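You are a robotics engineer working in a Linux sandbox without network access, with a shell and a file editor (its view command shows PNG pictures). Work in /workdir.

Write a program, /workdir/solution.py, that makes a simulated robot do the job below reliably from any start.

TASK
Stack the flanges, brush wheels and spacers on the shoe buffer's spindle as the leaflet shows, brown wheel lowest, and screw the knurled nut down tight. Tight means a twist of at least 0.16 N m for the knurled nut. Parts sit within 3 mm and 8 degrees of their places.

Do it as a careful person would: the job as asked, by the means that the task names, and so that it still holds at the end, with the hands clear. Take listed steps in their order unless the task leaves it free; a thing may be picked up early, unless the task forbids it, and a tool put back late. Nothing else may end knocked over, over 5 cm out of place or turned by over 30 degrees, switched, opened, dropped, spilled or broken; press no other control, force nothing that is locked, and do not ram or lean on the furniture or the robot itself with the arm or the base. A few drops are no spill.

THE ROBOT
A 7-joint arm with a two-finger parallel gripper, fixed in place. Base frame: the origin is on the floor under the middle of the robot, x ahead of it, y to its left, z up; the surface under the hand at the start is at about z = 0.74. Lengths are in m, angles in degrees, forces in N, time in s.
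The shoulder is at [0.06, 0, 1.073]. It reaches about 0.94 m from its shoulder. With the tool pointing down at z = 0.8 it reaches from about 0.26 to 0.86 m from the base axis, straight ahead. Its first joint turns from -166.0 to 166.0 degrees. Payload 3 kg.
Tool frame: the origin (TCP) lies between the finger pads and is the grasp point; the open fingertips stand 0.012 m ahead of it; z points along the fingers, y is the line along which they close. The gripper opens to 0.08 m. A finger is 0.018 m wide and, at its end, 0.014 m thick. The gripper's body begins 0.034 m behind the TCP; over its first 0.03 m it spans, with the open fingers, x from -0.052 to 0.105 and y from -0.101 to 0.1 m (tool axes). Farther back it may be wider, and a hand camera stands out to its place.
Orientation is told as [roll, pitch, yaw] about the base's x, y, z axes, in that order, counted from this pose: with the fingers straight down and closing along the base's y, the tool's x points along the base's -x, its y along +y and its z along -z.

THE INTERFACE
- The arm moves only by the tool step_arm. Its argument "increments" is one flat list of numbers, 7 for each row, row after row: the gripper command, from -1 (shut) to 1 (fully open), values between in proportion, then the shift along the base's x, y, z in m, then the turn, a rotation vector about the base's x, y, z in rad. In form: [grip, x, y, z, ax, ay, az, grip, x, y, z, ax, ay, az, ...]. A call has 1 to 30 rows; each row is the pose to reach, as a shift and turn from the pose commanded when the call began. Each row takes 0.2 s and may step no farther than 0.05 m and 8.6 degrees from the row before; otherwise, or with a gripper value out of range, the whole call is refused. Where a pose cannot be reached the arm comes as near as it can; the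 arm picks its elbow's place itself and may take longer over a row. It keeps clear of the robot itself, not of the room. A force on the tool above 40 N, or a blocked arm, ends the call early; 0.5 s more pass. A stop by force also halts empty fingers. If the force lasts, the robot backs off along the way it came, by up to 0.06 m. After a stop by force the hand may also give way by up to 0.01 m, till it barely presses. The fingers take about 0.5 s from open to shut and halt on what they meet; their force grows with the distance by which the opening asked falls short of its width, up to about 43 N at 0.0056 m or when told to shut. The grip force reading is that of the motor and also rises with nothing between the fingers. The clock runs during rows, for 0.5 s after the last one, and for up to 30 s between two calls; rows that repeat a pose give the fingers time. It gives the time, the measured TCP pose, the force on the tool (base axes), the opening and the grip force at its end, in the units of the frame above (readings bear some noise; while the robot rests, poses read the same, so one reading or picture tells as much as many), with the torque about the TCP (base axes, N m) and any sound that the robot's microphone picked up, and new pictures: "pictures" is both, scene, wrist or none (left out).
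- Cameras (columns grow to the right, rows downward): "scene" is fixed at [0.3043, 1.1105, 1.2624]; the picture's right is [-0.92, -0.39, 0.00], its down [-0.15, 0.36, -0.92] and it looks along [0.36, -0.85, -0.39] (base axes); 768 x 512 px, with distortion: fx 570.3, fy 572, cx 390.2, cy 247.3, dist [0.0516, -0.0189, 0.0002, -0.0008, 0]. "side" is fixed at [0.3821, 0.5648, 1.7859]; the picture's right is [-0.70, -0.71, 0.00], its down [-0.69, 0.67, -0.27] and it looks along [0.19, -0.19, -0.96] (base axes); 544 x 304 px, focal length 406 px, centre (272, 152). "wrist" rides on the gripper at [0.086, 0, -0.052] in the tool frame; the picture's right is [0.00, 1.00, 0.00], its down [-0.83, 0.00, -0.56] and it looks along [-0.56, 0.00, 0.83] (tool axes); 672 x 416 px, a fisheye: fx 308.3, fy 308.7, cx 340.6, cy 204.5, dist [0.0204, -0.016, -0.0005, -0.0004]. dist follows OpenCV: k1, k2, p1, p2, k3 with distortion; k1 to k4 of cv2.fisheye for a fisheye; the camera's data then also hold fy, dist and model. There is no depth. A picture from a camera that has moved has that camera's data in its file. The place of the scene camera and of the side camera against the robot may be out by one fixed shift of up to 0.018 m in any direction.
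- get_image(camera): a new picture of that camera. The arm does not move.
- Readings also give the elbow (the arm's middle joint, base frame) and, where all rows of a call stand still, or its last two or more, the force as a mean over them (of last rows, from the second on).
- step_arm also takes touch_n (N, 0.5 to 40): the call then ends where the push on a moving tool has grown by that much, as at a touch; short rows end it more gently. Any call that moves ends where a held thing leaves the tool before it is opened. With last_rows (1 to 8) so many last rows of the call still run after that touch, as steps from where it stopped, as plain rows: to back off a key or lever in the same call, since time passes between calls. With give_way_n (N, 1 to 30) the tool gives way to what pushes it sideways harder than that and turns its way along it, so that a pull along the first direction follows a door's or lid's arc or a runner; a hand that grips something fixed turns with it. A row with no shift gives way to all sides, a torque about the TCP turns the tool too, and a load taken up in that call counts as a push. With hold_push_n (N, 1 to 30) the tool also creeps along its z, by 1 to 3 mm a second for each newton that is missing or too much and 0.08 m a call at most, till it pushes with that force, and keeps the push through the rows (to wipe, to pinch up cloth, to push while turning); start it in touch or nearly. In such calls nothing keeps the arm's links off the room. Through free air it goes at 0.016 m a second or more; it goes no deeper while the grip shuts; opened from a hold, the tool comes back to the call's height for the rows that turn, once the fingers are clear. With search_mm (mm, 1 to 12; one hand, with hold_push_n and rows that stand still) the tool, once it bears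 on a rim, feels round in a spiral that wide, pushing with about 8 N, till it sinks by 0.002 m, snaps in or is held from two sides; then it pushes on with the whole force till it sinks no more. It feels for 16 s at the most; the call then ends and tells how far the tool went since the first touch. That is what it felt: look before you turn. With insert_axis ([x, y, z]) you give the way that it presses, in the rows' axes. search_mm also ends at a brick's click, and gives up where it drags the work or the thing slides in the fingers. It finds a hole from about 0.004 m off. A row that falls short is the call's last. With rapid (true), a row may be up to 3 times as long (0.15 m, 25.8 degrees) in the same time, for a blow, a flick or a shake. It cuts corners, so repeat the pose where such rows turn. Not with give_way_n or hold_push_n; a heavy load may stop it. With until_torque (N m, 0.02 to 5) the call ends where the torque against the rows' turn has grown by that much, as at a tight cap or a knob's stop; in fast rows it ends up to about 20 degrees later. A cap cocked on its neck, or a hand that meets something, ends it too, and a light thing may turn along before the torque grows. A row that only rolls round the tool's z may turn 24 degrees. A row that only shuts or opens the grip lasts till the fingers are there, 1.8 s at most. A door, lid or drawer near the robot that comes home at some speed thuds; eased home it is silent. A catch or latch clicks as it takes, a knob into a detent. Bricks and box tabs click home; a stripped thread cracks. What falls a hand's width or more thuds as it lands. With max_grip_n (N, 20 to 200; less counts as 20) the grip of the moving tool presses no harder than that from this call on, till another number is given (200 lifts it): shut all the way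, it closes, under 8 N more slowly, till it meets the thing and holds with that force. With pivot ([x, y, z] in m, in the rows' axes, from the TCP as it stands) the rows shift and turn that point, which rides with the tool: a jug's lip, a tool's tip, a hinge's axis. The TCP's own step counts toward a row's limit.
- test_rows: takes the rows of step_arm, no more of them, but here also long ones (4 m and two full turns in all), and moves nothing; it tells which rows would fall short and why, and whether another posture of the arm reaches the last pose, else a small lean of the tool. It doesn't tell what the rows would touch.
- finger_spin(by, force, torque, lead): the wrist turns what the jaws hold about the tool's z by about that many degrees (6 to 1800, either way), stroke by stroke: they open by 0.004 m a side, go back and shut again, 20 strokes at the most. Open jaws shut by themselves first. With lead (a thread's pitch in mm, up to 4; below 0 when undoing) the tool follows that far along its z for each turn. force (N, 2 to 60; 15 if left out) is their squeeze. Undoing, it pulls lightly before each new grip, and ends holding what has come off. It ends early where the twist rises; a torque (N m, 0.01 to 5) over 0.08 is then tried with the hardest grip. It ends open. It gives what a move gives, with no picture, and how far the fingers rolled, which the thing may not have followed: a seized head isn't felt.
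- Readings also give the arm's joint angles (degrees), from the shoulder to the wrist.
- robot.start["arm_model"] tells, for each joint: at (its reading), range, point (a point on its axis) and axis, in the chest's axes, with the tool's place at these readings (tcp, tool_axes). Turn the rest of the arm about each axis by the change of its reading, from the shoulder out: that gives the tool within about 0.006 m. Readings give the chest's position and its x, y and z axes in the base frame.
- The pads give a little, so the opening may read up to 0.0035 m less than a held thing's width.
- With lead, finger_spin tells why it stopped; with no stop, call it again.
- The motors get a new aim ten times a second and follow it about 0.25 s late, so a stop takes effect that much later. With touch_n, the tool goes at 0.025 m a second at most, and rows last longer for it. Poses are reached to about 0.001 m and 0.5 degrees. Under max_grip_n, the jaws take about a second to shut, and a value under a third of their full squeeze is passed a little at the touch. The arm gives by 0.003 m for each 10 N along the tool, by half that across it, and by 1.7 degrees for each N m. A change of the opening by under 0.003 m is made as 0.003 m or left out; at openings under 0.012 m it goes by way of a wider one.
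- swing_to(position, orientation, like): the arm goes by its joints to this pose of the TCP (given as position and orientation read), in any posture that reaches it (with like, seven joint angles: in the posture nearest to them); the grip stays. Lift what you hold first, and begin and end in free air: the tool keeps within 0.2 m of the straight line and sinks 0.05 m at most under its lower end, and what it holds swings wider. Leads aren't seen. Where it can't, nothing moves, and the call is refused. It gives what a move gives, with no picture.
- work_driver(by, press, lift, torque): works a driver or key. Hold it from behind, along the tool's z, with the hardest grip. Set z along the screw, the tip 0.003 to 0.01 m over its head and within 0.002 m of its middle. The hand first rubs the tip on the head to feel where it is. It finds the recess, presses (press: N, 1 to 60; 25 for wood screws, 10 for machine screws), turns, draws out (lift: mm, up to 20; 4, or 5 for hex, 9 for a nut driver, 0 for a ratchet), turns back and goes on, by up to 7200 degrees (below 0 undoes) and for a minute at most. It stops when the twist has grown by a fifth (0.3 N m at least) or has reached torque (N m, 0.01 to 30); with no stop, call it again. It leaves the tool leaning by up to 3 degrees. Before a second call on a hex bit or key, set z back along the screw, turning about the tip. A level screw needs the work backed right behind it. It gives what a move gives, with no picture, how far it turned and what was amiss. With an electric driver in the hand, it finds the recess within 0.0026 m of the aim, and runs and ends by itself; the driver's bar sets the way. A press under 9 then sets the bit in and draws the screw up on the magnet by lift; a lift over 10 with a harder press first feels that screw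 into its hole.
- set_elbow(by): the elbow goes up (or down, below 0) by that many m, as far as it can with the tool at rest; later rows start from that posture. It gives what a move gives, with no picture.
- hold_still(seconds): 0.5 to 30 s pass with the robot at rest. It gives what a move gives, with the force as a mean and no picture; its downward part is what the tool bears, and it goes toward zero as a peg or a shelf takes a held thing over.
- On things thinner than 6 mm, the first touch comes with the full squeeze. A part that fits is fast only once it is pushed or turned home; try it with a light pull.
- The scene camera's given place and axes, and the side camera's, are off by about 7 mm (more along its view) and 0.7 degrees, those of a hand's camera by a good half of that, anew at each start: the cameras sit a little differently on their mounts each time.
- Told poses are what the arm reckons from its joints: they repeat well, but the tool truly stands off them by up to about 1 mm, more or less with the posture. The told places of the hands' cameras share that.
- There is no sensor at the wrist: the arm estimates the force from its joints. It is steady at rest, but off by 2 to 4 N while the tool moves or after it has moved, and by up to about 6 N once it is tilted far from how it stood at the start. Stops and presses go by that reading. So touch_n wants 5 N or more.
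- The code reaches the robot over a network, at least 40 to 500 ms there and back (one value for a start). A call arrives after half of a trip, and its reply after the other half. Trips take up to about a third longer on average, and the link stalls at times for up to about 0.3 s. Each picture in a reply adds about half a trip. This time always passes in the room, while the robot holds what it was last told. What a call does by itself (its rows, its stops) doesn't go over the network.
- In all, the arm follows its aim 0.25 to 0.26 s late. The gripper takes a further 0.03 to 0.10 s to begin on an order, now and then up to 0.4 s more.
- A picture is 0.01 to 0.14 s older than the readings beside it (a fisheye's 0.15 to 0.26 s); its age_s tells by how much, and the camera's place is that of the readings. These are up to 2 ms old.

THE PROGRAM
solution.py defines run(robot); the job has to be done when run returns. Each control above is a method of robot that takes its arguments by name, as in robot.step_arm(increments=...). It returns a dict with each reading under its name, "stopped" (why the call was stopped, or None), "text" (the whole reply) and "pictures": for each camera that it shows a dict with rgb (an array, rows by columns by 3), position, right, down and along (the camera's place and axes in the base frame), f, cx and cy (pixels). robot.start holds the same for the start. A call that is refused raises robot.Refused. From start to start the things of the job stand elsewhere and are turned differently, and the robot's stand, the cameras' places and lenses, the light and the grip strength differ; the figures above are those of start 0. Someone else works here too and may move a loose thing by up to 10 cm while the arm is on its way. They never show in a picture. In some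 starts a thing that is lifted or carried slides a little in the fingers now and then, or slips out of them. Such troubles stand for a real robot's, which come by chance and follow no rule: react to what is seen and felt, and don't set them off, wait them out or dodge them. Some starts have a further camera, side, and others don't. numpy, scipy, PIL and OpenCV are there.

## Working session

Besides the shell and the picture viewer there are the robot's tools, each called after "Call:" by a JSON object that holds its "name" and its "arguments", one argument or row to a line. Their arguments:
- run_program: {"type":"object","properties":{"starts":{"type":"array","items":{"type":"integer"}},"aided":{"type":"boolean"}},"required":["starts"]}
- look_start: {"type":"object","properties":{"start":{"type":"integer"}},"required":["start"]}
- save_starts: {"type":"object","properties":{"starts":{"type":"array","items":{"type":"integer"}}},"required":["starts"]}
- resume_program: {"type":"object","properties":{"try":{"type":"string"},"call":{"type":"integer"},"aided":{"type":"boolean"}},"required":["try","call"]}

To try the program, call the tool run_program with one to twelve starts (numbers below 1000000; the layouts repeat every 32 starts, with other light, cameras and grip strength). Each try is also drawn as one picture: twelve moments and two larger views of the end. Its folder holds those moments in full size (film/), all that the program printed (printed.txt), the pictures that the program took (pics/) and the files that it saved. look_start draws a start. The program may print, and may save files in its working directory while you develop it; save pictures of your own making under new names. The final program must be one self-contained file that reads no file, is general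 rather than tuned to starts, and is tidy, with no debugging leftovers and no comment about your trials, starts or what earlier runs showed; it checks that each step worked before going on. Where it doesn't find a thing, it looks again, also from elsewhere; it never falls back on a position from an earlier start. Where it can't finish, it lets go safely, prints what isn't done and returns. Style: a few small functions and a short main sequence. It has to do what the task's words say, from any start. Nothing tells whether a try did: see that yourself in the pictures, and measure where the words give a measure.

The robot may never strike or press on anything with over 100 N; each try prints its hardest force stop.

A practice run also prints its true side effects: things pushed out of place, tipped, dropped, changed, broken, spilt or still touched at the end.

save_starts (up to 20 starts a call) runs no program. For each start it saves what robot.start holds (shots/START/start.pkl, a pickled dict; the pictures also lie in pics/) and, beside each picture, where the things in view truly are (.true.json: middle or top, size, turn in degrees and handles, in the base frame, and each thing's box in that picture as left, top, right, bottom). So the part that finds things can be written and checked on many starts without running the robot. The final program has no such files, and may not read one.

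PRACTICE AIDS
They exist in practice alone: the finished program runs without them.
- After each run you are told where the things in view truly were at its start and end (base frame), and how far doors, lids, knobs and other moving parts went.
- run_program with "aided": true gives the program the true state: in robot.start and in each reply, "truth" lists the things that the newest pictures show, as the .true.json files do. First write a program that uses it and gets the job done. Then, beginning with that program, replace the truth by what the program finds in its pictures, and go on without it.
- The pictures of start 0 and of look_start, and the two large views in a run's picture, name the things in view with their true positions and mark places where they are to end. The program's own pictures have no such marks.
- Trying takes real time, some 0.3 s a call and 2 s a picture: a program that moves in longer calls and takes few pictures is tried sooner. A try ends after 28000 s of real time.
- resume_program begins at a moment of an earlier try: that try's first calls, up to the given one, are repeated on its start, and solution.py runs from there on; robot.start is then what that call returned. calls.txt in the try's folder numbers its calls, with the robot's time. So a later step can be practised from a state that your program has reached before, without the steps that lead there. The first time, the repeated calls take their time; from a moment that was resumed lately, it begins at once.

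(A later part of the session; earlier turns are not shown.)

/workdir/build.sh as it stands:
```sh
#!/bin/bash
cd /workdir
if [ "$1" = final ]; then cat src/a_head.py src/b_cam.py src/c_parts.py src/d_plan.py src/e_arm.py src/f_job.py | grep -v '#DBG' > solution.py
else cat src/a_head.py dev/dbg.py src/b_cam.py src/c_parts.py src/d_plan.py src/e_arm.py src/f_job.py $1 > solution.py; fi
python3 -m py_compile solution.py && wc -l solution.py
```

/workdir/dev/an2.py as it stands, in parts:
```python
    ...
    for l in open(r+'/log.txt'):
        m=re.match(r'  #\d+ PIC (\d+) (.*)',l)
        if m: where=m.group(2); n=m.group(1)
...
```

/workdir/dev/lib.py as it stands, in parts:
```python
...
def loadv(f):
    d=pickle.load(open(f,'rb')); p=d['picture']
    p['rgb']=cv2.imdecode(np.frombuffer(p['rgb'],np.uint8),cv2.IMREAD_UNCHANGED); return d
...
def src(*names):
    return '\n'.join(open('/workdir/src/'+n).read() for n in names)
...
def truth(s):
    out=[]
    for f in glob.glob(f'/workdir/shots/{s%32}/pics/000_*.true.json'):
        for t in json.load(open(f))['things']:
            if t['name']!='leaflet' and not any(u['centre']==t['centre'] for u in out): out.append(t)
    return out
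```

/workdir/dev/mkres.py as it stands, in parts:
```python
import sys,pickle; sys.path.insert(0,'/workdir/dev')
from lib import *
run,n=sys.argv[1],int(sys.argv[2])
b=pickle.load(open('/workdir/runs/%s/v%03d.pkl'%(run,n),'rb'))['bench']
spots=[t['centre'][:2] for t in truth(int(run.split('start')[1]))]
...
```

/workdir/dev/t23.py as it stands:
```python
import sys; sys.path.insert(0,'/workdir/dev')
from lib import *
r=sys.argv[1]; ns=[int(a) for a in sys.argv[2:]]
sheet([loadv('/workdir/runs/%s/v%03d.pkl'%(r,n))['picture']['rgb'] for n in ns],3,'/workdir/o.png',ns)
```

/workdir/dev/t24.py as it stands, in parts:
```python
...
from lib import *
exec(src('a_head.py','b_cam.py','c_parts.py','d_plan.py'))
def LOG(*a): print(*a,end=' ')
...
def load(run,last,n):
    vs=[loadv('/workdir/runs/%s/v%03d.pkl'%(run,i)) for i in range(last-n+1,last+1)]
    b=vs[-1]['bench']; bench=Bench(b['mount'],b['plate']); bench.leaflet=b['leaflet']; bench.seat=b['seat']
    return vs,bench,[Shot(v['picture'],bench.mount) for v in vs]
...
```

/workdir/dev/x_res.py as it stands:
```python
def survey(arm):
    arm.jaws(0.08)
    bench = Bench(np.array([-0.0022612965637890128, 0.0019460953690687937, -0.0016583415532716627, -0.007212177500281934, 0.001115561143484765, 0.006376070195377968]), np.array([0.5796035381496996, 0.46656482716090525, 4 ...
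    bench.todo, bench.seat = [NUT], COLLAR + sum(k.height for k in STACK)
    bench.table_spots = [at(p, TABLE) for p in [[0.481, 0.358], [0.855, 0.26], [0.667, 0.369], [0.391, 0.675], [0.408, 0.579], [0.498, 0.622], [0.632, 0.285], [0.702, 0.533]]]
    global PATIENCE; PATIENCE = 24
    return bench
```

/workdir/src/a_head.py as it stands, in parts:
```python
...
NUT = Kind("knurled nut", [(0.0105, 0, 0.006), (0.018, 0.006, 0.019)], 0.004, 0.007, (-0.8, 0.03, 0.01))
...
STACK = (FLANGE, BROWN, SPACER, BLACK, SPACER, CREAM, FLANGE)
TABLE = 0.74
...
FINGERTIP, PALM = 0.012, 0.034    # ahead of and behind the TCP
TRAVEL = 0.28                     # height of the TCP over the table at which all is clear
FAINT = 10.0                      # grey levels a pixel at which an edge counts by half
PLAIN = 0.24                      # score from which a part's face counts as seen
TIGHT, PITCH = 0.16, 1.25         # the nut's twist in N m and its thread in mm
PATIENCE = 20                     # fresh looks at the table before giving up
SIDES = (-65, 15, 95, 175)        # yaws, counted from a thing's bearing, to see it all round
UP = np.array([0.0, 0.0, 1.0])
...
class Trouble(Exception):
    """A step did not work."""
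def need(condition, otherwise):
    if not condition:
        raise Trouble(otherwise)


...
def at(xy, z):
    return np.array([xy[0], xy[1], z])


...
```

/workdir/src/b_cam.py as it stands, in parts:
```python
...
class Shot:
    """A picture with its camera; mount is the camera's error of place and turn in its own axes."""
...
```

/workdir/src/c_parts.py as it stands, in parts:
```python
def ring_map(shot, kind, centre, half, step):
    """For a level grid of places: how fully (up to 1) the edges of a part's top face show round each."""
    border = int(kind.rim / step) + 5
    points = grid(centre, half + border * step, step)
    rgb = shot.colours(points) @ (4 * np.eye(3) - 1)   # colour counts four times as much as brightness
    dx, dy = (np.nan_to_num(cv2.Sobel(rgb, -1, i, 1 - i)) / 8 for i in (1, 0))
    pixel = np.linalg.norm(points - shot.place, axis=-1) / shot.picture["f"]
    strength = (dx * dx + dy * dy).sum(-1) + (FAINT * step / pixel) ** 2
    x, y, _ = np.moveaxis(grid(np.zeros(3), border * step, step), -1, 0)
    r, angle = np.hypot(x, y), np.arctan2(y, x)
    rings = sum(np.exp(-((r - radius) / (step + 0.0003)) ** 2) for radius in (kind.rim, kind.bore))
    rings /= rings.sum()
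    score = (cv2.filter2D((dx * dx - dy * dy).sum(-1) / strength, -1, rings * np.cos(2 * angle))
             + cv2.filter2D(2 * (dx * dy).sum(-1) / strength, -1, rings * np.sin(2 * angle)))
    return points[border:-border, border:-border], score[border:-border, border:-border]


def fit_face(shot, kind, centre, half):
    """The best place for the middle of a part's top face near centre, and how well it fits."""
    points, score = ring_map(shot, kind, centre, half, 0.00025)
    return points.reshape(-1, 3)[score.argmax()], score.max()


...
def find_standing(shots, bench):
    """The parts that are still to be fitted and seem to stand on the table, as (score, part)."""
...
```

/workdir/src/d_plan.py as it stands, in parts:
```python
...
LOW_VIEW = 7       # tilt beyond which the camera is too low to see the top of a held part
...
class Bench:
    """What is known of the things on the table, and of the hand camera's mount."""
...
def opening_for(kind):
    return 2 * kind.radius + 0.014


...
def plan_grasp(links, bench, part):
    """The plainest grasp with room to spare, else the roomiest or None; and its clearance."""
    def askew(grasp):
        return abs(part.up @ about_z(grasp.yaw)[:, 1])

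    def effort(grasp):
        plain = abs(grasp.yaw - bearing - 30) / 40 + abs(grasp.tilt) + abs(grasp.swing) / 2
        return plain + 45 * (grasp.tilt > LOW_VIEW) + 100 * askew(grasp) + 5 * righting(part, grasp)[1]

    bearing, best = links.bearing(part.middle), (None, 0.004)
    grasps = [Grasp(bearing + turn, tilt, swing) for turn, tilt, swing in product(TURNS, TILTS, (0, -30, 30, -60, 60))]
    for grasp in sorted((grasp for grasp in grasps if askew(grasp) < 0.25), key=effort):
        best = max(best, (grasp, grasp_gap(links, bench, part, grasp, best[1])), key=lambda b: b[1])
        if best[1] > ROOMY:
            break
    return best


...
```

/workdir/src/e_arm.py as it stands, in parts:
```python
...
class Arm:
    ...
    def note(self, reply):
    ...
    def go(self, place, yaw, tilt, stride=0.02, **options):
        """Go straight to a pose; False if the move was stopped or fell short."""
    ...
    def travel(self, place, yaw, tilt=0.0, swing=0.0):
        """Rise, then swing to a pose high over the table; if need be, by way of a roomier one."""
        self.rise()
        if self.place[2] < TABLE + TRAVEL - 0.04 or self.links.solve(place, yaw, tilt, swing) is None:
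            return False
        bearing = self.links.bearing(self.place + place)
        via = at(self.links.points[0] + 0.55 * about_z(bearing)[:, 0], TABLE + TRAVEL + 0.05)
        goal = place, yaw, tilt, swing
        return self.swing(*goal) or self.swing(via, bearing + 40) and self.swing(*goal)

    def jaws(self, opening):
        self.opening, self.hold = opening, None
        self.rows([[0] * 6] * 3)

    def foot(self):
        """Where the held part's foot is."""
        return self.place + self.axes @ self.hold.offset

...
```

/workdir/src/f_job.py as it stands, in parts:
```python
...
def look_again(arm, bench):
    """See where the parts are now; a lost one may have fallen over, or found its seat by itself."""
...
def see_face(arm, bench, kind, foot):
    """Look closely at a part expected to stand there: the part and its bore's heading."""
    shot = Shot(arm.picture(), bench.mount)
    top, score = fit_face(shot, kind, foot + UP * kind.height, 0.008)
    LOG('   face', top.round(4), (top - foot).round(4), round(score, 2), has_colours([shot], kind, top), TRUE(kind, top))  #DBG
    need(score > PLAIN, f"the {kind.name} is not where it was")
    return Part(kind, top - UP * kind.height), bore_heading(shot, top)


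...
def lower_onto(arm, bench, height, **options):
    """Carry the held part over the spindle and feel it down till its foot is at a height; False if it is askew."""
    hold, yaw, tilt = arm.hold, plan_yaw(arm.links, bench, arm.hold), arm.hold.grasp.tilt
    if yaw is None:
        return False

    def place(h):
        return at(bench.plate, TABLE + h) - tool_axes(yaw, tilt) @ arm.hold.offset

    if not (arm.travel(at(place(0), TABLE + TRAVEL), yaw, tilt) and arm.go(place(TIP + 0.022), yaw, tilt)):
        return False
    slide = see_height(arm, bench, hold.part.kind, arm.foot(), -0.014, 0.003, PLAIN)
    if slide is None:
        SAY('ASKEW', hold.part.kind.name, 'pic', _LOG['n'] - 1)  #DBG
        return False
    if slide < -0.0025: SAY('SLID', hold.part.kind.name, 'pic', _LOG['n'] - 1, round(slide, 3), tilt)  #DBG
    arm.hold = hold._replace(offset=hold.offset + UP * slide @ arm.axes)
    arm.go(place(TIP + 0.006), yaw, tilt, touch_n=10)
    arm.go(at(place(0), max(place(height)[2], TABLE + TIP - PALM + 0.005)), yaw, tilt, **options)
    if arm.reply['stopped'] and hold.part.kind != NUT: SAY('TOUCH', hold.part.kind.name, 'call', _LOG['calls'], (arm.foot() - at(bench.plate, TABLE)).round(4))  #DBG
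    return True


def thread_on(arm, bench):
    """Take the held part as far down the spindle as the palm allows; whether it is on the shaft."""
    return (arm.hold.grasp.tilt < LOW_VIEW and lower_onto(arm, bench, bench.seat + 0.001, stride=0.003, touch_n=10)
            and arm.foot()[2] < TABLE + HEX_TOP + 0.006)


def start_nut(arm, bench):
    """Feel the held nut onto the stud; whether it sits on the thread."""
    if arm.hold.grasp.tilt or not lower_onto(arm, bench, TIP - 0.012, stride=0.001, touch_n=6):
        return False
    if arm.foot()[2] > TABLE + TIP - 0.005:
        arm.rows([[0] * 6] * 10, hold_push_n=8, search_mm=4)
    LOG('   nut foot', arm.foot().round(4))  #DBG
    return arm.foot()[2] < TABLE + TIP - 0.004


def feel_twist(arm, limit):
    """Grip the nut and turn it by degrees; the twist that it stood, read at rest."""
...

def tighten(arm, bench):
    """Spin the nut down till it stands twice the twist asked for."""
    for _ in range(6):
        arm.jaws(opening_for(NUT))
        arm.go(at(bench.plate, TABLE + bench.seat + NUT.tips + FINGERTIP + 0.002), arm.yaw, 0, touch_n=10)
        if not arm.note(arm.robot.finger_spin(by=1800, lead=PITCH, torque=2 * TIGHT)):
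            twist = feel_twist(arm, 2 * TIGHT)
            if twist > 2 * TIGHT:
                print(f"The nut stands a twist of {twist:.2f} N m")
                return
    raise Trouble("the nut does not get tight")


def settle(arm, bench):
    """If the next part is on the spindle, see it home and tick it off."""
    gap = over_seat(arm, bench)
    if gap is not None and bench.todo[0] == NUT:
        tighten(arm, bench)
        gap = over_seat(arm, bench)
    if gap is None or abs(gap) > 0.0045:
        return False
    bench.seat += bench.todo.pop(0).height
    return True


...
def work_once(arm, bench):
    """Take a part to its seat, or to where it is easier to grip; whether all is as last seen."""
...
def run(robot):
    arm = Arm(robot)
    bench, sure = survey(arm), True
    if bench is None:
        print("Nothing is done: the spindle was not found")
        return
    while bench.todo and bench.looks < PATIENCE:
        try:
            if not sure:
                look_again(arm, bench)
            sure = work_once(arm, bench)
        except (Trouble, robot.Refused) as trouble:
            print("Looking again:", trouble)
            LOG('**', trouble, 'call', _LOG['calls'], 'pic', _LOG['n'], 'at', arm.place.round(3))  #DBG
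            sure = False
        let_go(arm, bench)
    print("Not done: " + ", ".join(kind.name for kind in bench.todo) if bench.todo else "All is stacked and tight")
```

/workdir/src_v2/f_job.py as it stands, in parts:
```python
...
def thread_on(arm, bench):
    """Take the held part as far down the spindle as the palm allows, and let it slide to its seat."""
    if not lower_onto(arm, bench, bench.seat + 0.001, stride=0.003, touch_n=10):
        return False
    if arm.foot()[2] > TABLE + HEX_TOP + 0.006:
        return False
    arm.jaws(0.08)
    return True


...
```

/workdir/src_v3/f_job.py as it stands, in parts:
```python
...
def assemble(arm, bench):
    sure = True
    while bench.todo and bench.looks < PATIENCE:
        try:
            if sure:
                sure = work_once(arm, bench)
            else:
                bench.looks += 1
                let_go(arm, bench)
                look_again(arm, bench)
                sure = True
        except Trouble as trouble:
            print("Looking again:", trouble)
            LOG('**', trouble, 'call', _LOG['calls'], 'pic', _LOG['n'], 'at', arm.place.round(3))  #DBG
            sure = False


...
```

```bash
cd /workdir && cat > dev/an3.py <<'E'
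import glob,re,numpy as np
for r in sorted(glob.glob('runs/0*')):
    if r[5:8] not in ('006','009','010','014','021','022'): continue
    try: L=open(r+'/log.txt').read().split('\n')
    except Exception: continue
    for i,l in enumerate(L):
        if 'w=0.00' in l and ('left the tool' in l):
            m=re.match(r'  #\d+ (\d+) (\S+) p=\[(.*?)\]',l); p=np.array(eval(m.group(3)))
            pk=[x for x in L[:i] if x.startswith('** pick')]
            if not pk: continue
            name=pk[-1].split()[2]
            nxt=[x for x in L[i:] if x.startswith('** pick '+name)]
            d='-'
            if nxt:
                q=np.array([float(v) for v in re.search(r'\[(.*?)\]',nxt[0]).group(1).split()]); d='%.3f'%np.linalg.norm(q[:2]-p[:2])
            print(r[5:],name[:6],m.group(2)[:22],'h=%.2f'%(p[2]-.74),'moved',d)
E
python3 dev/an3.py | sort -k3,3 -k4,4; echo; grep -hE 'tighten<(settle|fit|work)' runs/0{10,14,21,22}_*/log.txt | grep -v 'jaws<\|rows<' | sed -E 's/F=\[[^]]*\]//; s/^ *#[0-9]+ //' | cut -c1-150 | awk '/go<tighten/{a=$0; next} /^[0-9]+ tighten/{match(a,/q=\[[^]]*\]/); q0=substr(a,RSTART,RLENGTH); split(a,u," "); match($0,/q=\[[^]]*\]/); q1=substr($0,RSTART,RLENGTH); print $1-u[1], u[3],u[4],u[6], q0,"->",$3,$4,$6,q1}' | sed 's/, /,/g' | head -40
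```

```text
009_start11 spacer go<rise<travel h=0.07 moved 0.002
009_start4 brass go<rise<travel h=0.08 moved 0.002
009_start4 brass go<rise<travel h=0.09 moved 0.002
009_start6 cream go<rise<travel h=0.20 moved 0.040
009_start4 brass go<rise<travel h=0.27 moved 0.002
010_start8 brass go<to_height<rise h=0.08 moved 0.000
010_start8 brass go<to_height<rise h=0.08 moved 0.002
021_start48 brass go<to_height<rise h=0.08 moved 0.001
021_start51 brass go<to_height<rise h=0.08 moved 0.001
014_start4 black go<to_height<rise h=0.10 moved 0.015
014_start4 brass go<to_height<rise h=0.10 moved 0.003
021_start51 brown go<to_height<rise h=0.11 moved 0.016
022_start60 knurle go<to_height<rise h=0.11 moved 0.009
010_start8 brass go<to_height<rise h=0.12 moved 0.005
022_start55 black go<to_height<rise h=0.12 moved 0.001
022_start63 brass go<to_height<rise h=0.12 moved 0.004
010_start1 black go<to_height<rise h=0.13 moved 0.004
010_start1 brown go<to_height<rise h=0.15 moved 0.026
014_start4 knurle go<to_height<rise h=0.15 moved 0.001
022_start57 brass go<to_height<rise h=0.16 moved 0.004
014_start6 cream go<to_height<rise h=0.18 moved 0.093
014_start12 brass go<to_height<rise h=0.22 moved 0.007
010_start7 knurle go<to_height<rise h=0.23 moved 0.003
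022_start60 brass go<to_height<rise h=0.23 moved 0.013
010_start7 knurle go<to_height<rise h=0.25 moved 0.201
014_start6 knurle swing<travel<lower_ont h=0.27 moved -
014_start3 brown swing<travel<lower_ont h=0.28 moved 0.109
014_start3 spacer swing<travel<lower_ont h=0.28 moved 0.046
021_start46 black swing<travel<lower_ont h=0.29 moved 0.063
021_start46 brass swing<travel<lower_ont h=0.29 moved 0.004
022_start63 knurle swing<travel<set_aside h=0.28 moved -
009_start1 brown travel<carry_over<thre h=0.28 moved 0.023
010_start8 spacer travel<lower_onto<thre h=0.28 moved -
010_start15 brass travel<lower_onto<thre h=0.29 moved 0.039

67 p=[0.5895,0.3695,y=65.0 q=[34,26,1,104,0,50,-30] -> p=[0.5898,0.3711,y=-95.4 q=[63,30,-31,104,18,51,119]
64 p=[0.5897,0.3704,y=-95.4 q=[63,30,-31,104,19,52,119] -> p=[0.5896,0.3702,y=-96.2 q=[64,30,-33,104,20,51,118]
34 p=[0.5898,0.3709,y=-96.2 q=[64,30,-33,104,20,52,119] -> p=[0.5896,0.3706,y=63.2 q=[35,26,0,104,0,50,-28]
61 p=[0.59,-0.2293,y=6.6 q=[-22,15,-2,120,1,44,-30] -> p=[0.5906,-0.2296,y=-150.3 q=[5,18,-29,120,12,45,119]
69 p=[0.5898,-0.2288,y=-150.3 q=[5,17,-29,120,12,45,119] -> p=[0.5902,-0.2296,y=-131.3 q=[1,17,-25,121,10,44,101]
23 p=[0.5904,-0.2298,y=-131.3 q=[1,17,-25,120,10,45,101] -> p=[0.5906,-0.2295,y=54.8 q=[-22,15,-1,120,0,44,-78]
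66 p=[0.5895,0.1705,y=48.1 q=[18,12,0,125,0,42,-30] -> p=[0.5898,0.1697,y=-82.6 q=[22,13,-5,125,2,42,99]
63 p=[0.5907,0.1703,y=-82.6 q=[23,12,-5,125,2,43,99] -> p=[0.5899,0.1699,y=-82.6 q=[20,12,-3,125,2,42,99]
44 p=[0.5893,0.1705,y=-82.6 q=[21,12,-3,125,1,43,100] -> p=[0.5897,0.1709,y=99.0 q=[2,13,16,125,-6,43,-77]
65 p=[0.5898,0.27,y=57.0 q=[27,18,0,117,0,46,-30] -> p=[0.5897,0.2706,y=-103.9 q=[62,22,-36,116,18,47,119]
62 p=[0.5897,0.2706,y=-103.9 q=[62,22,-36,116,18,47,119] -> p=[0.5895,0.2709,y=-104.2 q=[61,22,-36,116,18,47,119]
42 p=[0.5897,0.2702,y=-104.1 q=[62,22,-36,116,17,47,120] -> p=[0.5903,0.2708,y=39.9 q=[36,18,-9,117,4,45,-16]
64 p=[0.5898,0.3711,y=64.9 q=[36,26,0,104,0,50,-30] -> p=[0.5904,0.3704,y=-96.0 q=[63,30,-31,104,19,50,119]
61 p=[0.5901,0.3705,y=-96.0 q=[63,30,-31,103,19,53,119] -> p=[0.5903,0.3697,y=-96.5 q=[64,30,-32,104,20,51,118]
34 p=[0.5901,0.3712,y=-96.5 q=[66,31,-34,103,21,53,118] -> p=[0.5905,0.3703,y=52.1 q=[37,26,-2,104,1,50,-18]
65 p=[0.5904,0.2703,y=56.6 q=[28,18,-1,116,0,46,-30] -> p=[0.5901,0.27,y=-103.9 q=[62,22,-37,117,19,46,118]
64 p=[0.5904,0.2711,y=-103.9 q=[62,22,-37,116,18,47,119] -> p=[0.5901,0.27,y=-104.3 q=[62,23,-37,115,19,48,118]
33 p=[0.5903,0.2712,y=-104.3 q=[63,22,-38,116,18,47,119] -> p=[0.5904,0.2702,y=53.6 q=[35,18,-8,117,4,45,-29]
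65 p=[0.5436,0.502,y=75.7 q=[46,34,1,90,0,55,-30] -> p=[0.5441,0.5022,y=-65.4 q=[52,35,-8,90,6,56,108]
63 p=[0.5431,0.5018,y=-65.4 q=[52,34,-8,91,6,55,108] -> p=[0.5441,0.5023,y=-65.5 q=[50,35,-5,90,3,56,110]
43 p=[0.544,0.5022,y=-65.5 q=[50,34,-5,90,3,55,110] -> p=[0.5439,0.5024,y=118.0 q=[24,38,27,90,-19,57,-61]
63 p=[0.59,0.1698,y=47.5 q=[15,12,3,125,-1,42,-29] -> p=[0.5901,0.1701,y=-83.2 q=[22,13,-4,125,2,43,100]
61 p=[0.5912,0.1696,y=-83.2 q=[22,12,-4,125,1,43,100] -> p=[0.5903,0.1696,y=-83.9 q=[21,12,-3,125,2,42,100]
34 p=[0.5903,0.1697,y=-83.9 q=[21,12,-3,125,1,43,100] -> p=[0.5901,0.1703,y=86.8 q=[3,13,15,125,-5,43,-66]
65 p=[0.5898,0.1699,y=48.2 q=[16,12,2,125,-1,42,-30] -> p=[0.59,0.1704,y=-81.9 q=[22,12,-4,126,2,42,98]
63 p=[0.5892,0.1698,y=-81.9 q=[22,12,-4,125,1,43,99] -> p=[0.5888,0.1708,y=-81.9 q=[20,12,-2,126,0,42,100]
37 p=[0.5899,0.1703,y=-81.9 q=[20,12,-2,125,1,43,99] -> p=[0.5899,0.1711,y=77.3 q=[4,13,14,125,-5,43,-56]
64 p=[0.5796,0.3959,y=87.4 q=[36,27,1,103,-1,50,-50] -> p=[0.5796,0.3962,y=-93.8 q=[66,31,-32,102,20,52,119]
62 p=[0.5794,0.3955,y=-93.8 q=[66,31,-32,102,20,52,119] -> p=[0.5796,0.3961,y=-94.0 q=[66,31,-33,102,21,52,119]
25 p=[0.5797,0.396,y=-94.1 q=[66,31,-33,102,20,53,119] -> p=[0.5798,0.3958,y=-34.2 q=[54,28,-18,102,11,52,65]
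63 p=[0.4726,0.5021,y=80.5 q=[49,26,2,104,-1,50,-29] -> p=[0.4732,0.5019,y=-80.1 q=[78,30,-31,103,19,52,119]
61 p=[0.4731,0.502,y=-80.0 q=[78,30,-31,103,19,53,119] -> p=[0.473,0.5023,y=-80.4 q=[78,31,-32,102,20,53,119]
33 p=[0.4728,0.5022,y=-80.4 q=[79,30,-32,103,19,53,119] -> p=[0.473,0.5023,y=67.6 q=[51,26,0,103,0,50,-17]
63 p=[0.4727,0.4315,y=96.2 q=[44,18,3,116,-1,45,-49] -> p=[0.473,0.4317,y=-84.8 q=[81,23,-36,115,18,48,119]
60 p=[0.4732,0.432,y=-84.8 q=[81,22,-36,116,18,47,119] -> p=[0.4735,0.4312,y=-85.4 q=[82,23,-38,115,19,48,119]
24 p=[0.4725,0.4316,y=-85.4 q=[83,23,-38,115,19,48,119] -> p=[0.4736,0.4313,y=-44.1 q=[73,21,-28,116,13,46,82]
65 p=[0.5901,0.3702,y=75.2 q=[35,26,0,104,0,50,-40] -> p=[0.5899,0.3697,y=-95.9 q=[63,30,-31,103,20,53,119]
61 p=[0.5894,0.3698,y=-95.9 q=[63,29,-32,104,19,52,119] -> p=[0.5899,0.3701,y=-96.4 q=[64,31,-33,103,20,53,119]
42 p=[0.5896,0.3705,y=-96.4 q=[64,30,-33,104,20,52,119] -> p=[0.5896,0.3696,y=71.7 q=[33,26,2,105,-1,50,-36]
13 p=[0.5896,0.3697,y=59.4 q=[35,26,0,105,0,50,-24] -> p=[0.5896,0.3697,y=51.4 q=[36,26,-1,105,0,50,-17]
```

```bash
cd /workdir && python3 dev/t23.py 022_start60 59 73 74; grep -h -m1 'tighten<settle' runs/022_start57/log.txt >/dev/null; grep -hE '^  #[0-9]+ [0-9]+ tighten' runs/022_start5[567]/log.txt | cut -c130-520; python3 -c "
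import pickle; s=pickle.load(open('shots/26/start.pkl','rb')); print(s['arm_model']['range'])"
```

```text
 -33, 116, 17, 46, 119] fingers rolled: 1060.0 | strokes: 7
-37, 116, 19, 47, 119] fingers rolled: 900.0 | strokes: 6
-8, 116, 4, 46, -12] fingers rolled: 198.0 | strokes: 4 | stopped: the twist at the wrist rose to the torque asked for
, 116, 0, 45, 103] fingers rolled: 1030.0 | strokes: 7
4, 116, -2, 45, 104] fingers rolled: 900.0 | strokes: 6
9, 115, -14, 48, -62] fingers rolled: 235.0 | strokes: 4 | stopped: the twist at the wrist rose to the torque asked for
 26, 116, -12, 47, -44] fingers rolled: 1.0 | strokes: 2 | stopped: the twist at the wrist rose to the torque asked for
35, 115, 18, 48, 119] fingers rolled: 1060.0 | strokes: 7
-37, 116, 19, 46, 119] fingers rolled: 900.0 | strokes: 6
 116, 3, 45, -33] fingers rolled: 184.0 | strokes: 4 | stopped: the twist at the wrist rose to the torque asked for
[[-164.0, 164.0], [-99.0, 99.0], [-164.0, 164.0], [6.0, 174.0], [-164.0, 164.0], [-33.0, 179.0], [-209.0, 119.0]]
```

View /workdir/o.png

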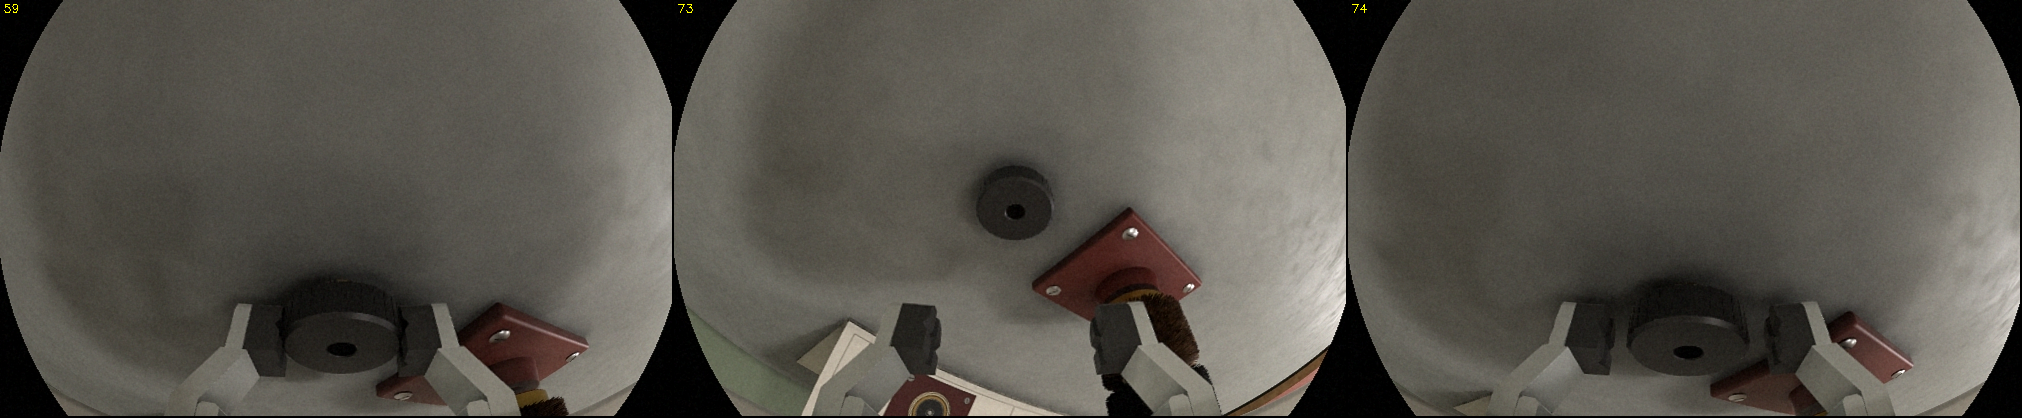

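```bash
cd /workdir && cat > dev/t26.py <<'E'
import sys,re,collections; sys.path.insert(0,'/workdir/dev')
from lib import *
S=src('a_head.py','b_cam.py','c_parts.py','d_plan.py')
variant=sys.argv[1]
A='    strength = (dx * dx + dy * dy).sum(-1) + (FAINT * step / pixel) ** 2'
assert A in S
if variant!='0':
    S=S.replace(A,'''    light = cv2.blur(np.nan_to_num(rgb.mean(-1)), (int(0.004 / step) | 1,) * 2)
    strength = (dx * dx + dy * dy).sum(-1) + (FAINT * np.clip(light / %s, %s, 1) * step / pixel) ** 2'''%tuple(variant.split(',')))
exec(S)
K={k.name:k for k in STACK+(NUT,)}
D=collections.defaultdict(list)
for r in sorted(glob.glob('runs/02[12]_*')):
    cnt=0
    for l in open(r+'/log.txt'):
        m=re.match(r'  #\d+ PIC (\d+) (.*)',l)
        if m: where=m.group(2); n=int(m.group(1))
        m=re.match(r'\*\* pick ([a-z ]+) \[',l)
        if m: kind=K[m.group(1)]; i=0
        if 'start6' in r and 'n' in dir() and n>95: break
        m=re.match(r'   face \[(.*?)\] \[.*?\] (\S+) ',l)
        if m:
            v=loadv(r+'/v%03d.pkl'%n); sh=Shot(v['picture'],v['bench']['mount']); top=np.array(m.group(1).split(),float)
            p,s=fit_face(sh,kind,top,0.006); i+=1
            if float(m.group(2))<0.18: D['gone'].append(s); continue
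            if i==1: first=p
            D['face',kind.name[:6]].append(s)
            if i==2: D['shift',kind.name[:6]].append(-1000*np.linalg.norm(p-first))
            D['false'].append(-fit_face(sh,kind,top+sh.axes[:,0]*[1,1,0]*0.075,0.008)[1])
        m=re.match(r'   height ([a-z ]+) \[(.*?)\] dz (\S+) score (\S+)',l)
        if m:
            v=loadv(r+'/v%03d.pkl'%n); sh=Shot(v['picture'],v['bench']['mount']); k=K[m.group(1)]; foot=np.array(m.group(2).split(),float)
            s=max(fit_face(sh,k,foot+UP*(k.height+float(m.group(3))/1000+d),0.0005)[1] for d in (-.001,0,.001))
            tag='held' if 'lower_onto' in where else 'seat'
            if float(m.group(4))<0.3: D['empty',k.name[:6]].append(-s)
            else: D[tag,k.name[:6]].append(s)
            if tag=='seat' and float(m.group(4))>0.3 and len(v['bench']['todo'])>1:
                k2=K[v['bench']['todo'][1]]
                D['empty',k2.name[:6]].append(-max(fit_face(sh,k2,foot+UP*(k.height+k2.height+d),0.0005)[1] for d in np.arange(-.012,.018,.002)))
print(variant,' | '.join('%s %s'%(k if isinstance(k,str) else '/'.join(k),np.round(sorted(v)[:2],2).tolist()) for k,v in sorted(D.items(),key=str)))
E
(python3 dev/t26.py 0 > /tmp/a.txt &); python3 dev/t26.py 110,0.35; sleep 5; cat /tmp/a.txt; echo; grep -c 'rows<start_nut' runs/0{10,14,21,22}_*/log.txt | grep -v ':0'; grep -h 'nut foot' runs/0{10,14,21,22}_*/log.txt | awk '{print $NF=="]"?$(NF-1):$NF}' | sort | uniq -c | tr '\n' ' '
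```

```text
110,0.35 false [-0.26, -0.24] | gone [0.06, 0.07] | empty/black  [-0.12, -0.11] | empty/brass  [-0.14, -0.12] | empty/brown  [-0.24, -0.23] | empty/cream  [-0.08, -0.05] | empty/knurle [-0.21, -0.2] | empty/spacer [-0.29, -0.27] | face/black  [0.66, 0.66] | face/brass  [0.75, 0.76] | face/brown  [0.46, 0.46] | face/cream  [0.38, 0.42] | face/knurle [0.31, 0.32] | face/spacer [0.54, 0.55] | held/black  [0.64, 0.66] | held/brass  [0.64, 0.65] | held/brown  [0.43, 0.47] | held/cream  [0.45, 0.52] | held/knurle [0.41, 0.49] | held/spacer [0.36, 0.37] | seat/black  [0.59, 0.62] | seat/brass  [0.67, 0.67] | seat/brown  [0.47, 0.53] | seat/cream  [0.52, 0.54] | seat/knurle [0.55, 0.57] | seat/spacer [0.52, 0.54] | shift/black  [-1.53, -1.22] | shift/brass  [-1.33, -1.16] | shift/brown  [-2.93, -0.9] | shift/cream  [-1.75, -1.22] | shift/knurle [-1.97, -1.51] | shift/spacer [-1.8, -1.53]
0 false [-0.24, -0.21] | gone [0.04, 0.05] | empty/black  [-0.11, -0.1] | empty/brass  [-0.13, -0.11] | empty/brown  [-0.21, -0.2] | empty/cream  [-0.07, -0.05] | empty/knurle [-0.2, -0.19] | empty/spacer [-0.27, -0.26] | face/black  [0.55, 0.55] | face/brass  [0.67, 0.68] | face/brown  [0.34, 0.37] | face/cream  [0.28, 0.3] | face/knurle [0.21, 0.22] | face/spacer [0.48, 0.5] | held/black  [0.54, 0.54] | held/brass  [0.59, 0.59] | held/brown  [0.33, 0.38] | held/cream  [0.39, 0.42] | held/knurle [0.34, 0.38] | held/spacer [0.34, 0.34] | seat/black  [0.56, 0.59] | seat/brass  [0.64, 0.64] | seat/brown  [0.45, 0.48] | seat/cream  [0.47, 0.48] | seat/knurle [0.47, 0.49] | seat/spacer [0.5, 0.53] | shift/black  [-1.53, -1.22] | shift/brass  [-1.03, -1.02] | shift/brown  [-2.72, -0.9] | shift/cream  [-1.5, -1.22] | shift/knurle [-1.97, -1.51] | shift/spacer [-1.8, -1.53]

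      1 0.918       1 0.9181]       6 0.9183]       3 0.9184]       3 0.9185]       2 0.9186]       5 0.9187]       2 0.9188]       1 0.919       1 0.9193]       1 0.9194] 
```

```bash
cd /workdir && rm -rf src_v4 && cp -r src src_v4 && cat > dev/ed.py <<'E'
def sub(p,*pairs):
    p='/workdir/src/'+p; s=open(p).read()
    for a,b in pairs:
        assert s.count(a)==1,(p,a,s.count(a))
        s=s.replace(a,b)
    open(p,'w').write(s)
def between(p,a,b):
    s=open('/workdir/src/'+p).read(); return s[s.index(a):s.index(b) if b else None]
E
python3 - <<'E'
import sys; sys.path.insert(0,'dev')
from ed import *
sub('c_parts.py',('''    strength = (dx * dx + dy * dy).sum(-1) + (FAINT * step / pixel) ** 2
''','''    light = np.clip(cv2.blur(np.nan_to_num(rgb.mean(-1)), (int(0.004 / step) | 1,) * 2) / 110, 0.35, 1)
    strength = (dx * dx + dy * dy).sum(-1) + (FAINT * light * step / pixel) ** 2
'''))
sub('a_head.py',('# grey levels a pixel at which an edge counts by half','# grey levels a pixel at which an edge in good light counts by half'),
('PATIENCE = 20                     # fresh looks at the table before giving up\n','''STROKE = 150                      # degrees that the last joint can turn the nut without the elbow's help
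PATIENCE = 12                     # fresh looks at the table for one part before giving up
'''))
sub('d_plan.py',('abs(grasp.yaw - bearing - 30) / 40','abs(grasp.yaw - liked) / 40'),
('''    bearing, best = links.bearing(part.middle), (None, 0.004)
''','''    bearing, best = links.bearing(part.middle), (None, 0.004)
    liked = bearing + (30, 30, 30, 90, -30)[bench.looks % 5]   # another way round if it keeps failing
'''))
sub('e_arm.py',('''        """Rise, then swing to a pose high over the table; if need be, by way of a roomier one."""
''','''        """Rise, then go to a pose high over the table: gently with a part, and if need be by a roomier way."""
'''),('''        bearing = self.links.bearing(self.place + place)
''','''        if self.hold:
            turn = self.links.bearing(place) - self.links.bearing(self.place)
            self.go(place, self.yaw + turn, self.tilt, stride=0.012)
        bearing = self.links.bearing(self.place + place)
'''))
f='f_job.py'
sub(f,('need(score > PLAIN, f"the {kind.name} is not where it was")','need(score > 0.75 * PLAIN, f"the {kind.name} is not where it was")'),
('''    if yaw is None:
        return False

''','''    if yaw is None or tilt > LOW_VIEW:
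        return False

'''),
('''    return (arm.hold.grasp.tilt < LOW_VIEW and lower_onto(arm, bench, bench.seat + 0.001, stride=0.003, touch_n=10)
''','''    return (lower_onto(arm, bench, bench.seat + 0.001, stride=0.003, touch_n=10)
'''),
('    if arm.hold.grasp.tilt or not lower_onto(','    if not lower_onto('),
('hold_push_n=8, search_mm=4)','hold_push_n=8, search_mm=4, insert_axis=[0, 0, -1])'),
(between(f,'def tighten','def settle'),'''def tighten(arm, bench):
    """Spin the nut down, stroke by stroke, till it stands twice the twist asked for."""
    place = at(bench.plate, TABLE + bench.seat + NUT.tips + FINGERTIP + 0.002)
    yaw = arm.links.bearing(place) + 45 + STROKE / 2
    arm.jaws(opening_for(NUT))
    for stroke in range(30):
        if stroke == 0 or abs(arm.reply["joint angles"][2]) > 30:
            need(arm.travel(at(place, TABLE + TRAVEL), yaw), "the arm did not get over the nut")
        need(arm.go(place, yaw, 0, touch_n=10), "the hand met something")
        free = arm.note(arm.robot.finger_spin(by=STROKE, lead=PITCH, torque=2 * TIGHT))
        need(np.linalg.norm(arm.place - place) < 0.005, "the hand was pushed off the nut")
        twist = 0.0 if free else feel_twist(arm, 2 * TIGHT)
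        if twist > 2 * TIGHT:
            print(f"The nut stands a twist of {twist:.2f} N m")
            return
    raise Trouble("the nut does not get tight")


'''),
('''    bench.seat += bench.todo.pop(0).height
''','''    bench.seat, bench.looks = bench.seat + bench.todo.pop(0).height, 0
'''),
('''            if not sure:
                look_again(arm, bench)
            sure = work_once(arm, bench)
''','''            if sure:
                sure = work_once(arm, bench)
            else:
                look_again(arm, bench)
                sure = True
'''))
E
sed -i 's/; PATIENCE = 24/; PATIENCE = 12/' dev/mkres.py; python3 dev/mkres.py 022_start58 67 && ./build.sh dev/x_res.py
cat > dev/t27.py <<'E'
import sys,re; sys.path.insert(0,'/workdir/dev')
from lib import *
exec(src('a_head.py','b_cam.py','c_parts.py','d_plan.py'))
LOG=lambda *a:0
def LOGPARTS(found,cand):
    global REST; REST=[(round(float(v),2),k.name[:6]) for v,k,f in sorted(cand,key=lambda c:-c[0]) if not any(np.linalg.norm(f-p.foot)<0.03 for _,p in found)][:2]
for r in sorted(glob.glob('runs/02[12]_*')+glob.glob('runs/014_*'))[int(sys.argv[1])::2]:
    vs=[loadv(r+'/v%03d.pkl'%i) for i in range(14)]
    b=[v['bench'] for v in vs if v['bench']][0]; bench=Bench(b['mount'],b['plate']); bench.leaflet=b['leaflet']
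    shots=[Shot(v['picture'],bench.mount) for v in vs if 'look_round' in v['where'] and 'survey' in v['where'] and v['reply']['position'][2]>1.0]
    found=find_standing(shots,bench); T=truth(int(r.split('start')[1]))
    err=[min([np.linalg.norm(p.foot[:2]-t['centre'][:2]) for t in T if t['name']==p.kind.name] or [9]) for _,p in found]
    print(r[5:],len(shots),len(found),'min %.2f'%found[-1][0],found[-1][1].kind.name[:6],'err %.1f'%(1000*max(err)),REST)
E
(python3 dev/t27.py 0 > /tmp/a.txt &); python3 dev/t27.py 1; sleep 8; cat /tmp/a.txt
```

```text
1113 solution.py
014_start10 7 8 min 0.64 knurle err 2.9 []
014_start2 7 8 min 0.62 knurle err 1.5 []
014_start4 7 8 min 0.54 spacer err 2.2 []
014_start6 7 8 min 0.68 knurle err 2.5 []
021_start46 7 8 min 0.69 knurle err 1.4 []
021_start49 7 8 min 0.71 knurle err 2.3 []
021_start51 7 8 min 0.66 spacer err 1.3 []
021_start54 7 8 min 0.55 spacer err 1.9 []
022_start56 7 8 min 0.72 knurle err 1.4 []
022_start58 7 8 min 0.70 knurle err 2.9 []
022_start60 7 8 min 0.65 knurle err 1.2 []
022_start63 7 8 min 0.63 knurle err 2.1 []
014_start0 7 8 min 0.70 knurle err 1.3 []
014_start12 7 8 min 0.62 spacer err 1.2 []
014_start3 7 8 min 0.45 spacer err 2.7 []
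014_start5 7 8 min 0.70 knurle err 1.8 [(0.37, 'black ')]
021_start45 7 8 min 0.65 spacer err 1.6 []
021_start48 7 8 min 0.69 knurle err 1.7 []
021_start50 7 8 min 0.62 knurle err 3.1 []
021_start52 7 8 min 0.68 knurle err 1.8 [(0.36, 'black ')]
022_start55 7 8 min 0.70 knurle err 1.5 []
022_start57 7 8 min 0.71 knurle err 2.0 []
022_start59 7 8 min 0.68 knurle err 4.6 []
022_start62 7 8 min 0.69 knurle err 1.7 []
```

Call:
{"name": "resume_program", "arguments": {
  "try": "022_start58",
  "call": 241
}}

```text
start 58: the program ran to its end; ended at 847 s after 61 calls; force stops 0; side effects: none; picture: runs/023_start58/film.png
truly, at the start (base frame, m): brass flange middle [0.772, 0.249, 0.744], turned 87.0 degrees; brown brush wheel middle [0.521, 0.183, 0.758], turned 117.0 degrees; spacer middle [0.651, 0.156, 0.745], turned 7.0 degrees; black brush wheel middle [0.579, 0.516, 0.758], turned -73.0 degrees; spacer middle [0.664, 0.435, 0.745], turned -54.0 degrees; cream wool wheel middle [0.49, 0.364, 0.758], turned -60.0 degrees; brass flange middle [0.771, 0.158, 0.744], turned -10.0 degrees; knurled nut middle [0.666, 0.583, 0.749], turned -145.0 degrees
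truly, at the end (base frame, m): brass flange middle [0.64, 0.321, 0.77], turned 104.0 degrees; brown brush wheel middle [0.64, 0.32, 0.792], turned 150.0 degrees; spacer middle [0.64, 0.32, 0.861], turned 20.0 degrees; black brush wheel middle [0.64, 0.32, 0.838], turned -91.0 degrees; spacer middle [0.64, 0.32, 0.815], turned -61.0 degrees; cream wool wheel middle [0.64, 0.32, 0.884], turned -89.0 degrees; brass flange middle [0.64, 0.321, 0.906], turned 7.0 degrees; knurled nut middle [0.64, 0.32, 0.92], turned 150.0 degrees; leaflet middle [0.978, 0.3, 0.873], turned -92.0 degrees
Looking again: the knurled nut is not to be seen
The nut stands a twist of 0.44 N m
  now [] [] missing []
All is stacked and tight
```

```bash
cd /workdir && grep -E 'tighten' runs/023_start58/log.txt | sed -E 's/^ *#//; s/<settle[a-z_<]*//; s/, /,/g' | cut -c1-210 | (head -12; echo ...; tail -12)
```

```text
21 602 jaws<tighten p=[0.6391,0.3214,0.9611] y=59.2 t=0.1 F=[-1.3,2.3,0.6] Tz=-0.05 w=0.0500 g=0 q=[28,26,1,99,0,55,-30] 
23 607 swing<travel<tighten p=[0.6392,0.3216,1.0198] y=148.9 t=0.1 F=[-0.9,1.4,-0.5] Tz=0.15 w=0.0500 g=0 q=[27,22,2,96,-1,62,-119] 
24 611 go<tighten p=[0.6393,0.3214,0.9308] y=148.9 t=0.1 F=[-0.7,1.0,0.8] Tz=-0.01 w=0.0500 g=0 q=[27,28,3,100,-2,52,-119] 
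25 619 tighten p=[0.6389,0.322,0.9306] y=-0.7 t=0.1 F=[-0.8,2.7,-0.3] Tz=0.14 w=0.0536 g=0 q=[37,28,-9,100,6,51,26] fingers rolled: 150.0 | strokes: 2
26 626 go<tighten p=[0.6392,0.3211,0.9312] y=149.0 t=0.1 F=[-0.7,2.1,0.4] Tz=0.02 w=0.0496 g=0 q=[14,29,17,100,-10,52,-114] 
27 634 tighten p=[0.6393,0.322,0.9308] y=-1.2 t=0.2 F=[-0.4,1.7,0.2] Tz=0.07 w=0.0536 g=0 q=[30,28,-1,100,1,51,30] fingers rolled: 150.0 | strokes: 2
28 641 go<tighten p=[0.6395,0.3208,0.9303] y=149.3 t=-0.2 F=[-0.8,1.2,0.6] Tz=-0.03 w=0.0496 g=0 q=[8,31,24,100,-15,53,-111] 
29 649 tighten p=[0.639,0.3225,0.9299] y=-1.0 t=-0.1 F=[-2.0,2.2,1.0] Tz=-0.09 w=0.0536 g=0 q=[27,28,2,100,-1,52,31] fingers rolled: 150.0 | strokes: 2
30 656 go<tighten p=[0.6395,0.3211,0.931] y=149.1 t=0.1 F=[-0.3,1.8,-0.6] Tz=-0.09 w=0.0496 g=0 q=[5,31,28,100,-17,53,-110] 
31 664 tighten p=[0.6393,0.322,0.9305] y=-1.0 t=0.1 F=[-0.8,0.4,0.4] Tz=-0.09 w=0.0536 g=0 q=[27,28,3,100,-2,51,31] fingers rolled: 150.0 | strokes: 2
32 671 go<tighten p=[0.6389,0.3214,0.9314] y=149.2 t=-0.4 F=[-1.7,1.3,0.7] Tz=-0.05 w=0.0496 g=0 q=[5,31,28,100,-18,53,-109] 
33 679 tighten p=[0.6396,0.322,0.9302] y=-1.0 t=-0.1 F=[-1.8,1.8,-0.4] Tz=0.14 w=0.0536 g=0 q=[26,29,3,100,-2,52,31] fingers rolled: 150.0 | strokes: 2
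...
```

```bash
cd /workdir && grep -E 'tighten' runs/023_start58/log.txt | sed -E 's/^ *#//; s/<settle[a-z_<]*//; s/, /,/g' | cut -c1-230 | tail -11
```

```text
46 776 go<tighten p=[0.6393,0.3218,0.9307] y=149.2 t=0.1 F=[-1.0,0.1,0.7] Tz=-0.03 w=0.0504 g=0 q=[3,32,30,100,-19,54,-108] 
47 784 tighten p=[0.6393,0.322,0.9308] y=-1.1 t=0.1 F=[-0.5,1.0,-0.3] Tz=-0.11 w=0.0536 g=0 q=[25,28,5,100,-3,52,32] fingers rolled: 150.0 | strokes: 2
48 791 go<tighten p=[0.6394,0.3215,0.9306] y=149.3 t=-0.5 F=[-1.1,1.7,0.3] Tz=-0.01 w=0.0504 g=0 q=[3,32,30,100,-20,54,-108] 
49 799 tighten p=[0.6391,0.322,0.9307] y=-0.7 t=-0.1 F=[-1.6,1.6,-1.2] Tz=-0.05 w=0.0525 g=0 q=[24,28,5,100,-3,52,32] fingers rolled: 150.0 | strokes: 2
50 806 go<tighten p=[0.6393,0.3211,0.9306] y=148.8 t=0.1 F=[0.2,1.4,0.5] Tz=-0.03 w=0.0496 g=0 q=[3,32,30,100,-19,53,-108] 
51 814 tighten p=[0.6392,0.3221,0.9296] y=-1.2 t=0.1 F=[-0.8,1.9,0.6] Tz=-0.04 w=0.0536 g=0 q=[24,28,5,100,-3,51,32] fingers rolled: 150.0 | strokes: 2
52 821 go<tighten p=[0.6398,0.3212,0.9308] y=149.3 t=-0.2 F=[-1.7,2.0,0.6] Tz=-0.13 w=0.0504 g=0 q=[3,32,30,99,-20,54,-108] 
53 836 tighten p=[0.6391,0.3224,0.9308] y=116.9 t=-0.3 F=[-0.1,0.3,0.0] Tz=-0.03 w=0.0527 g=0 q=[8,31,25,100,-16,53,-78] fingers rolled: 55.0 | strokes: 2 | stopped: the twist at the wrist rose to the torque asked for
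54 838 jaws<feel_twist<tighten p=[0.6392,0.3224,0.9308] y=116.9 t=-0.3 F=[0.2,0.4,0.0] Tz=-0.03 w=0.0344 g=30 q=[8,31,25,100,-16,53,-78] 
55 839 feel_twist<tighten p=[0.6392,0.3224,0.9308] y=116.8 t=-0.3 F=[0.2,-0.1,-0.2] Tz=0.41 w=0.0344 g=30 q=[8,31,25,100,-16,53,-78] 
56 840 jaws<feel_twist<tighten p=[0.6392,0.3224,0.9308] y=115.8 t=-0.3 F=[-0.1,1.3,0.2] Tz=-0.04 w=0.0504 g=0 q=[8,31,24,100,-16,53,-77] 
```

```bash
cd /workdir && ./build.sh && cat > dev/chk.py <<'E'
import sys,re,glob
for r in sorted(sum((glob.glob('/workdir/runs/%s_*'%p) for p in sys.argv[1:]),[])):
    print(r.split('/')[-1], open(r+'/printed.txt').read().strip().split('\n')[-2:])
E
```

```text
1105 solution.py
```

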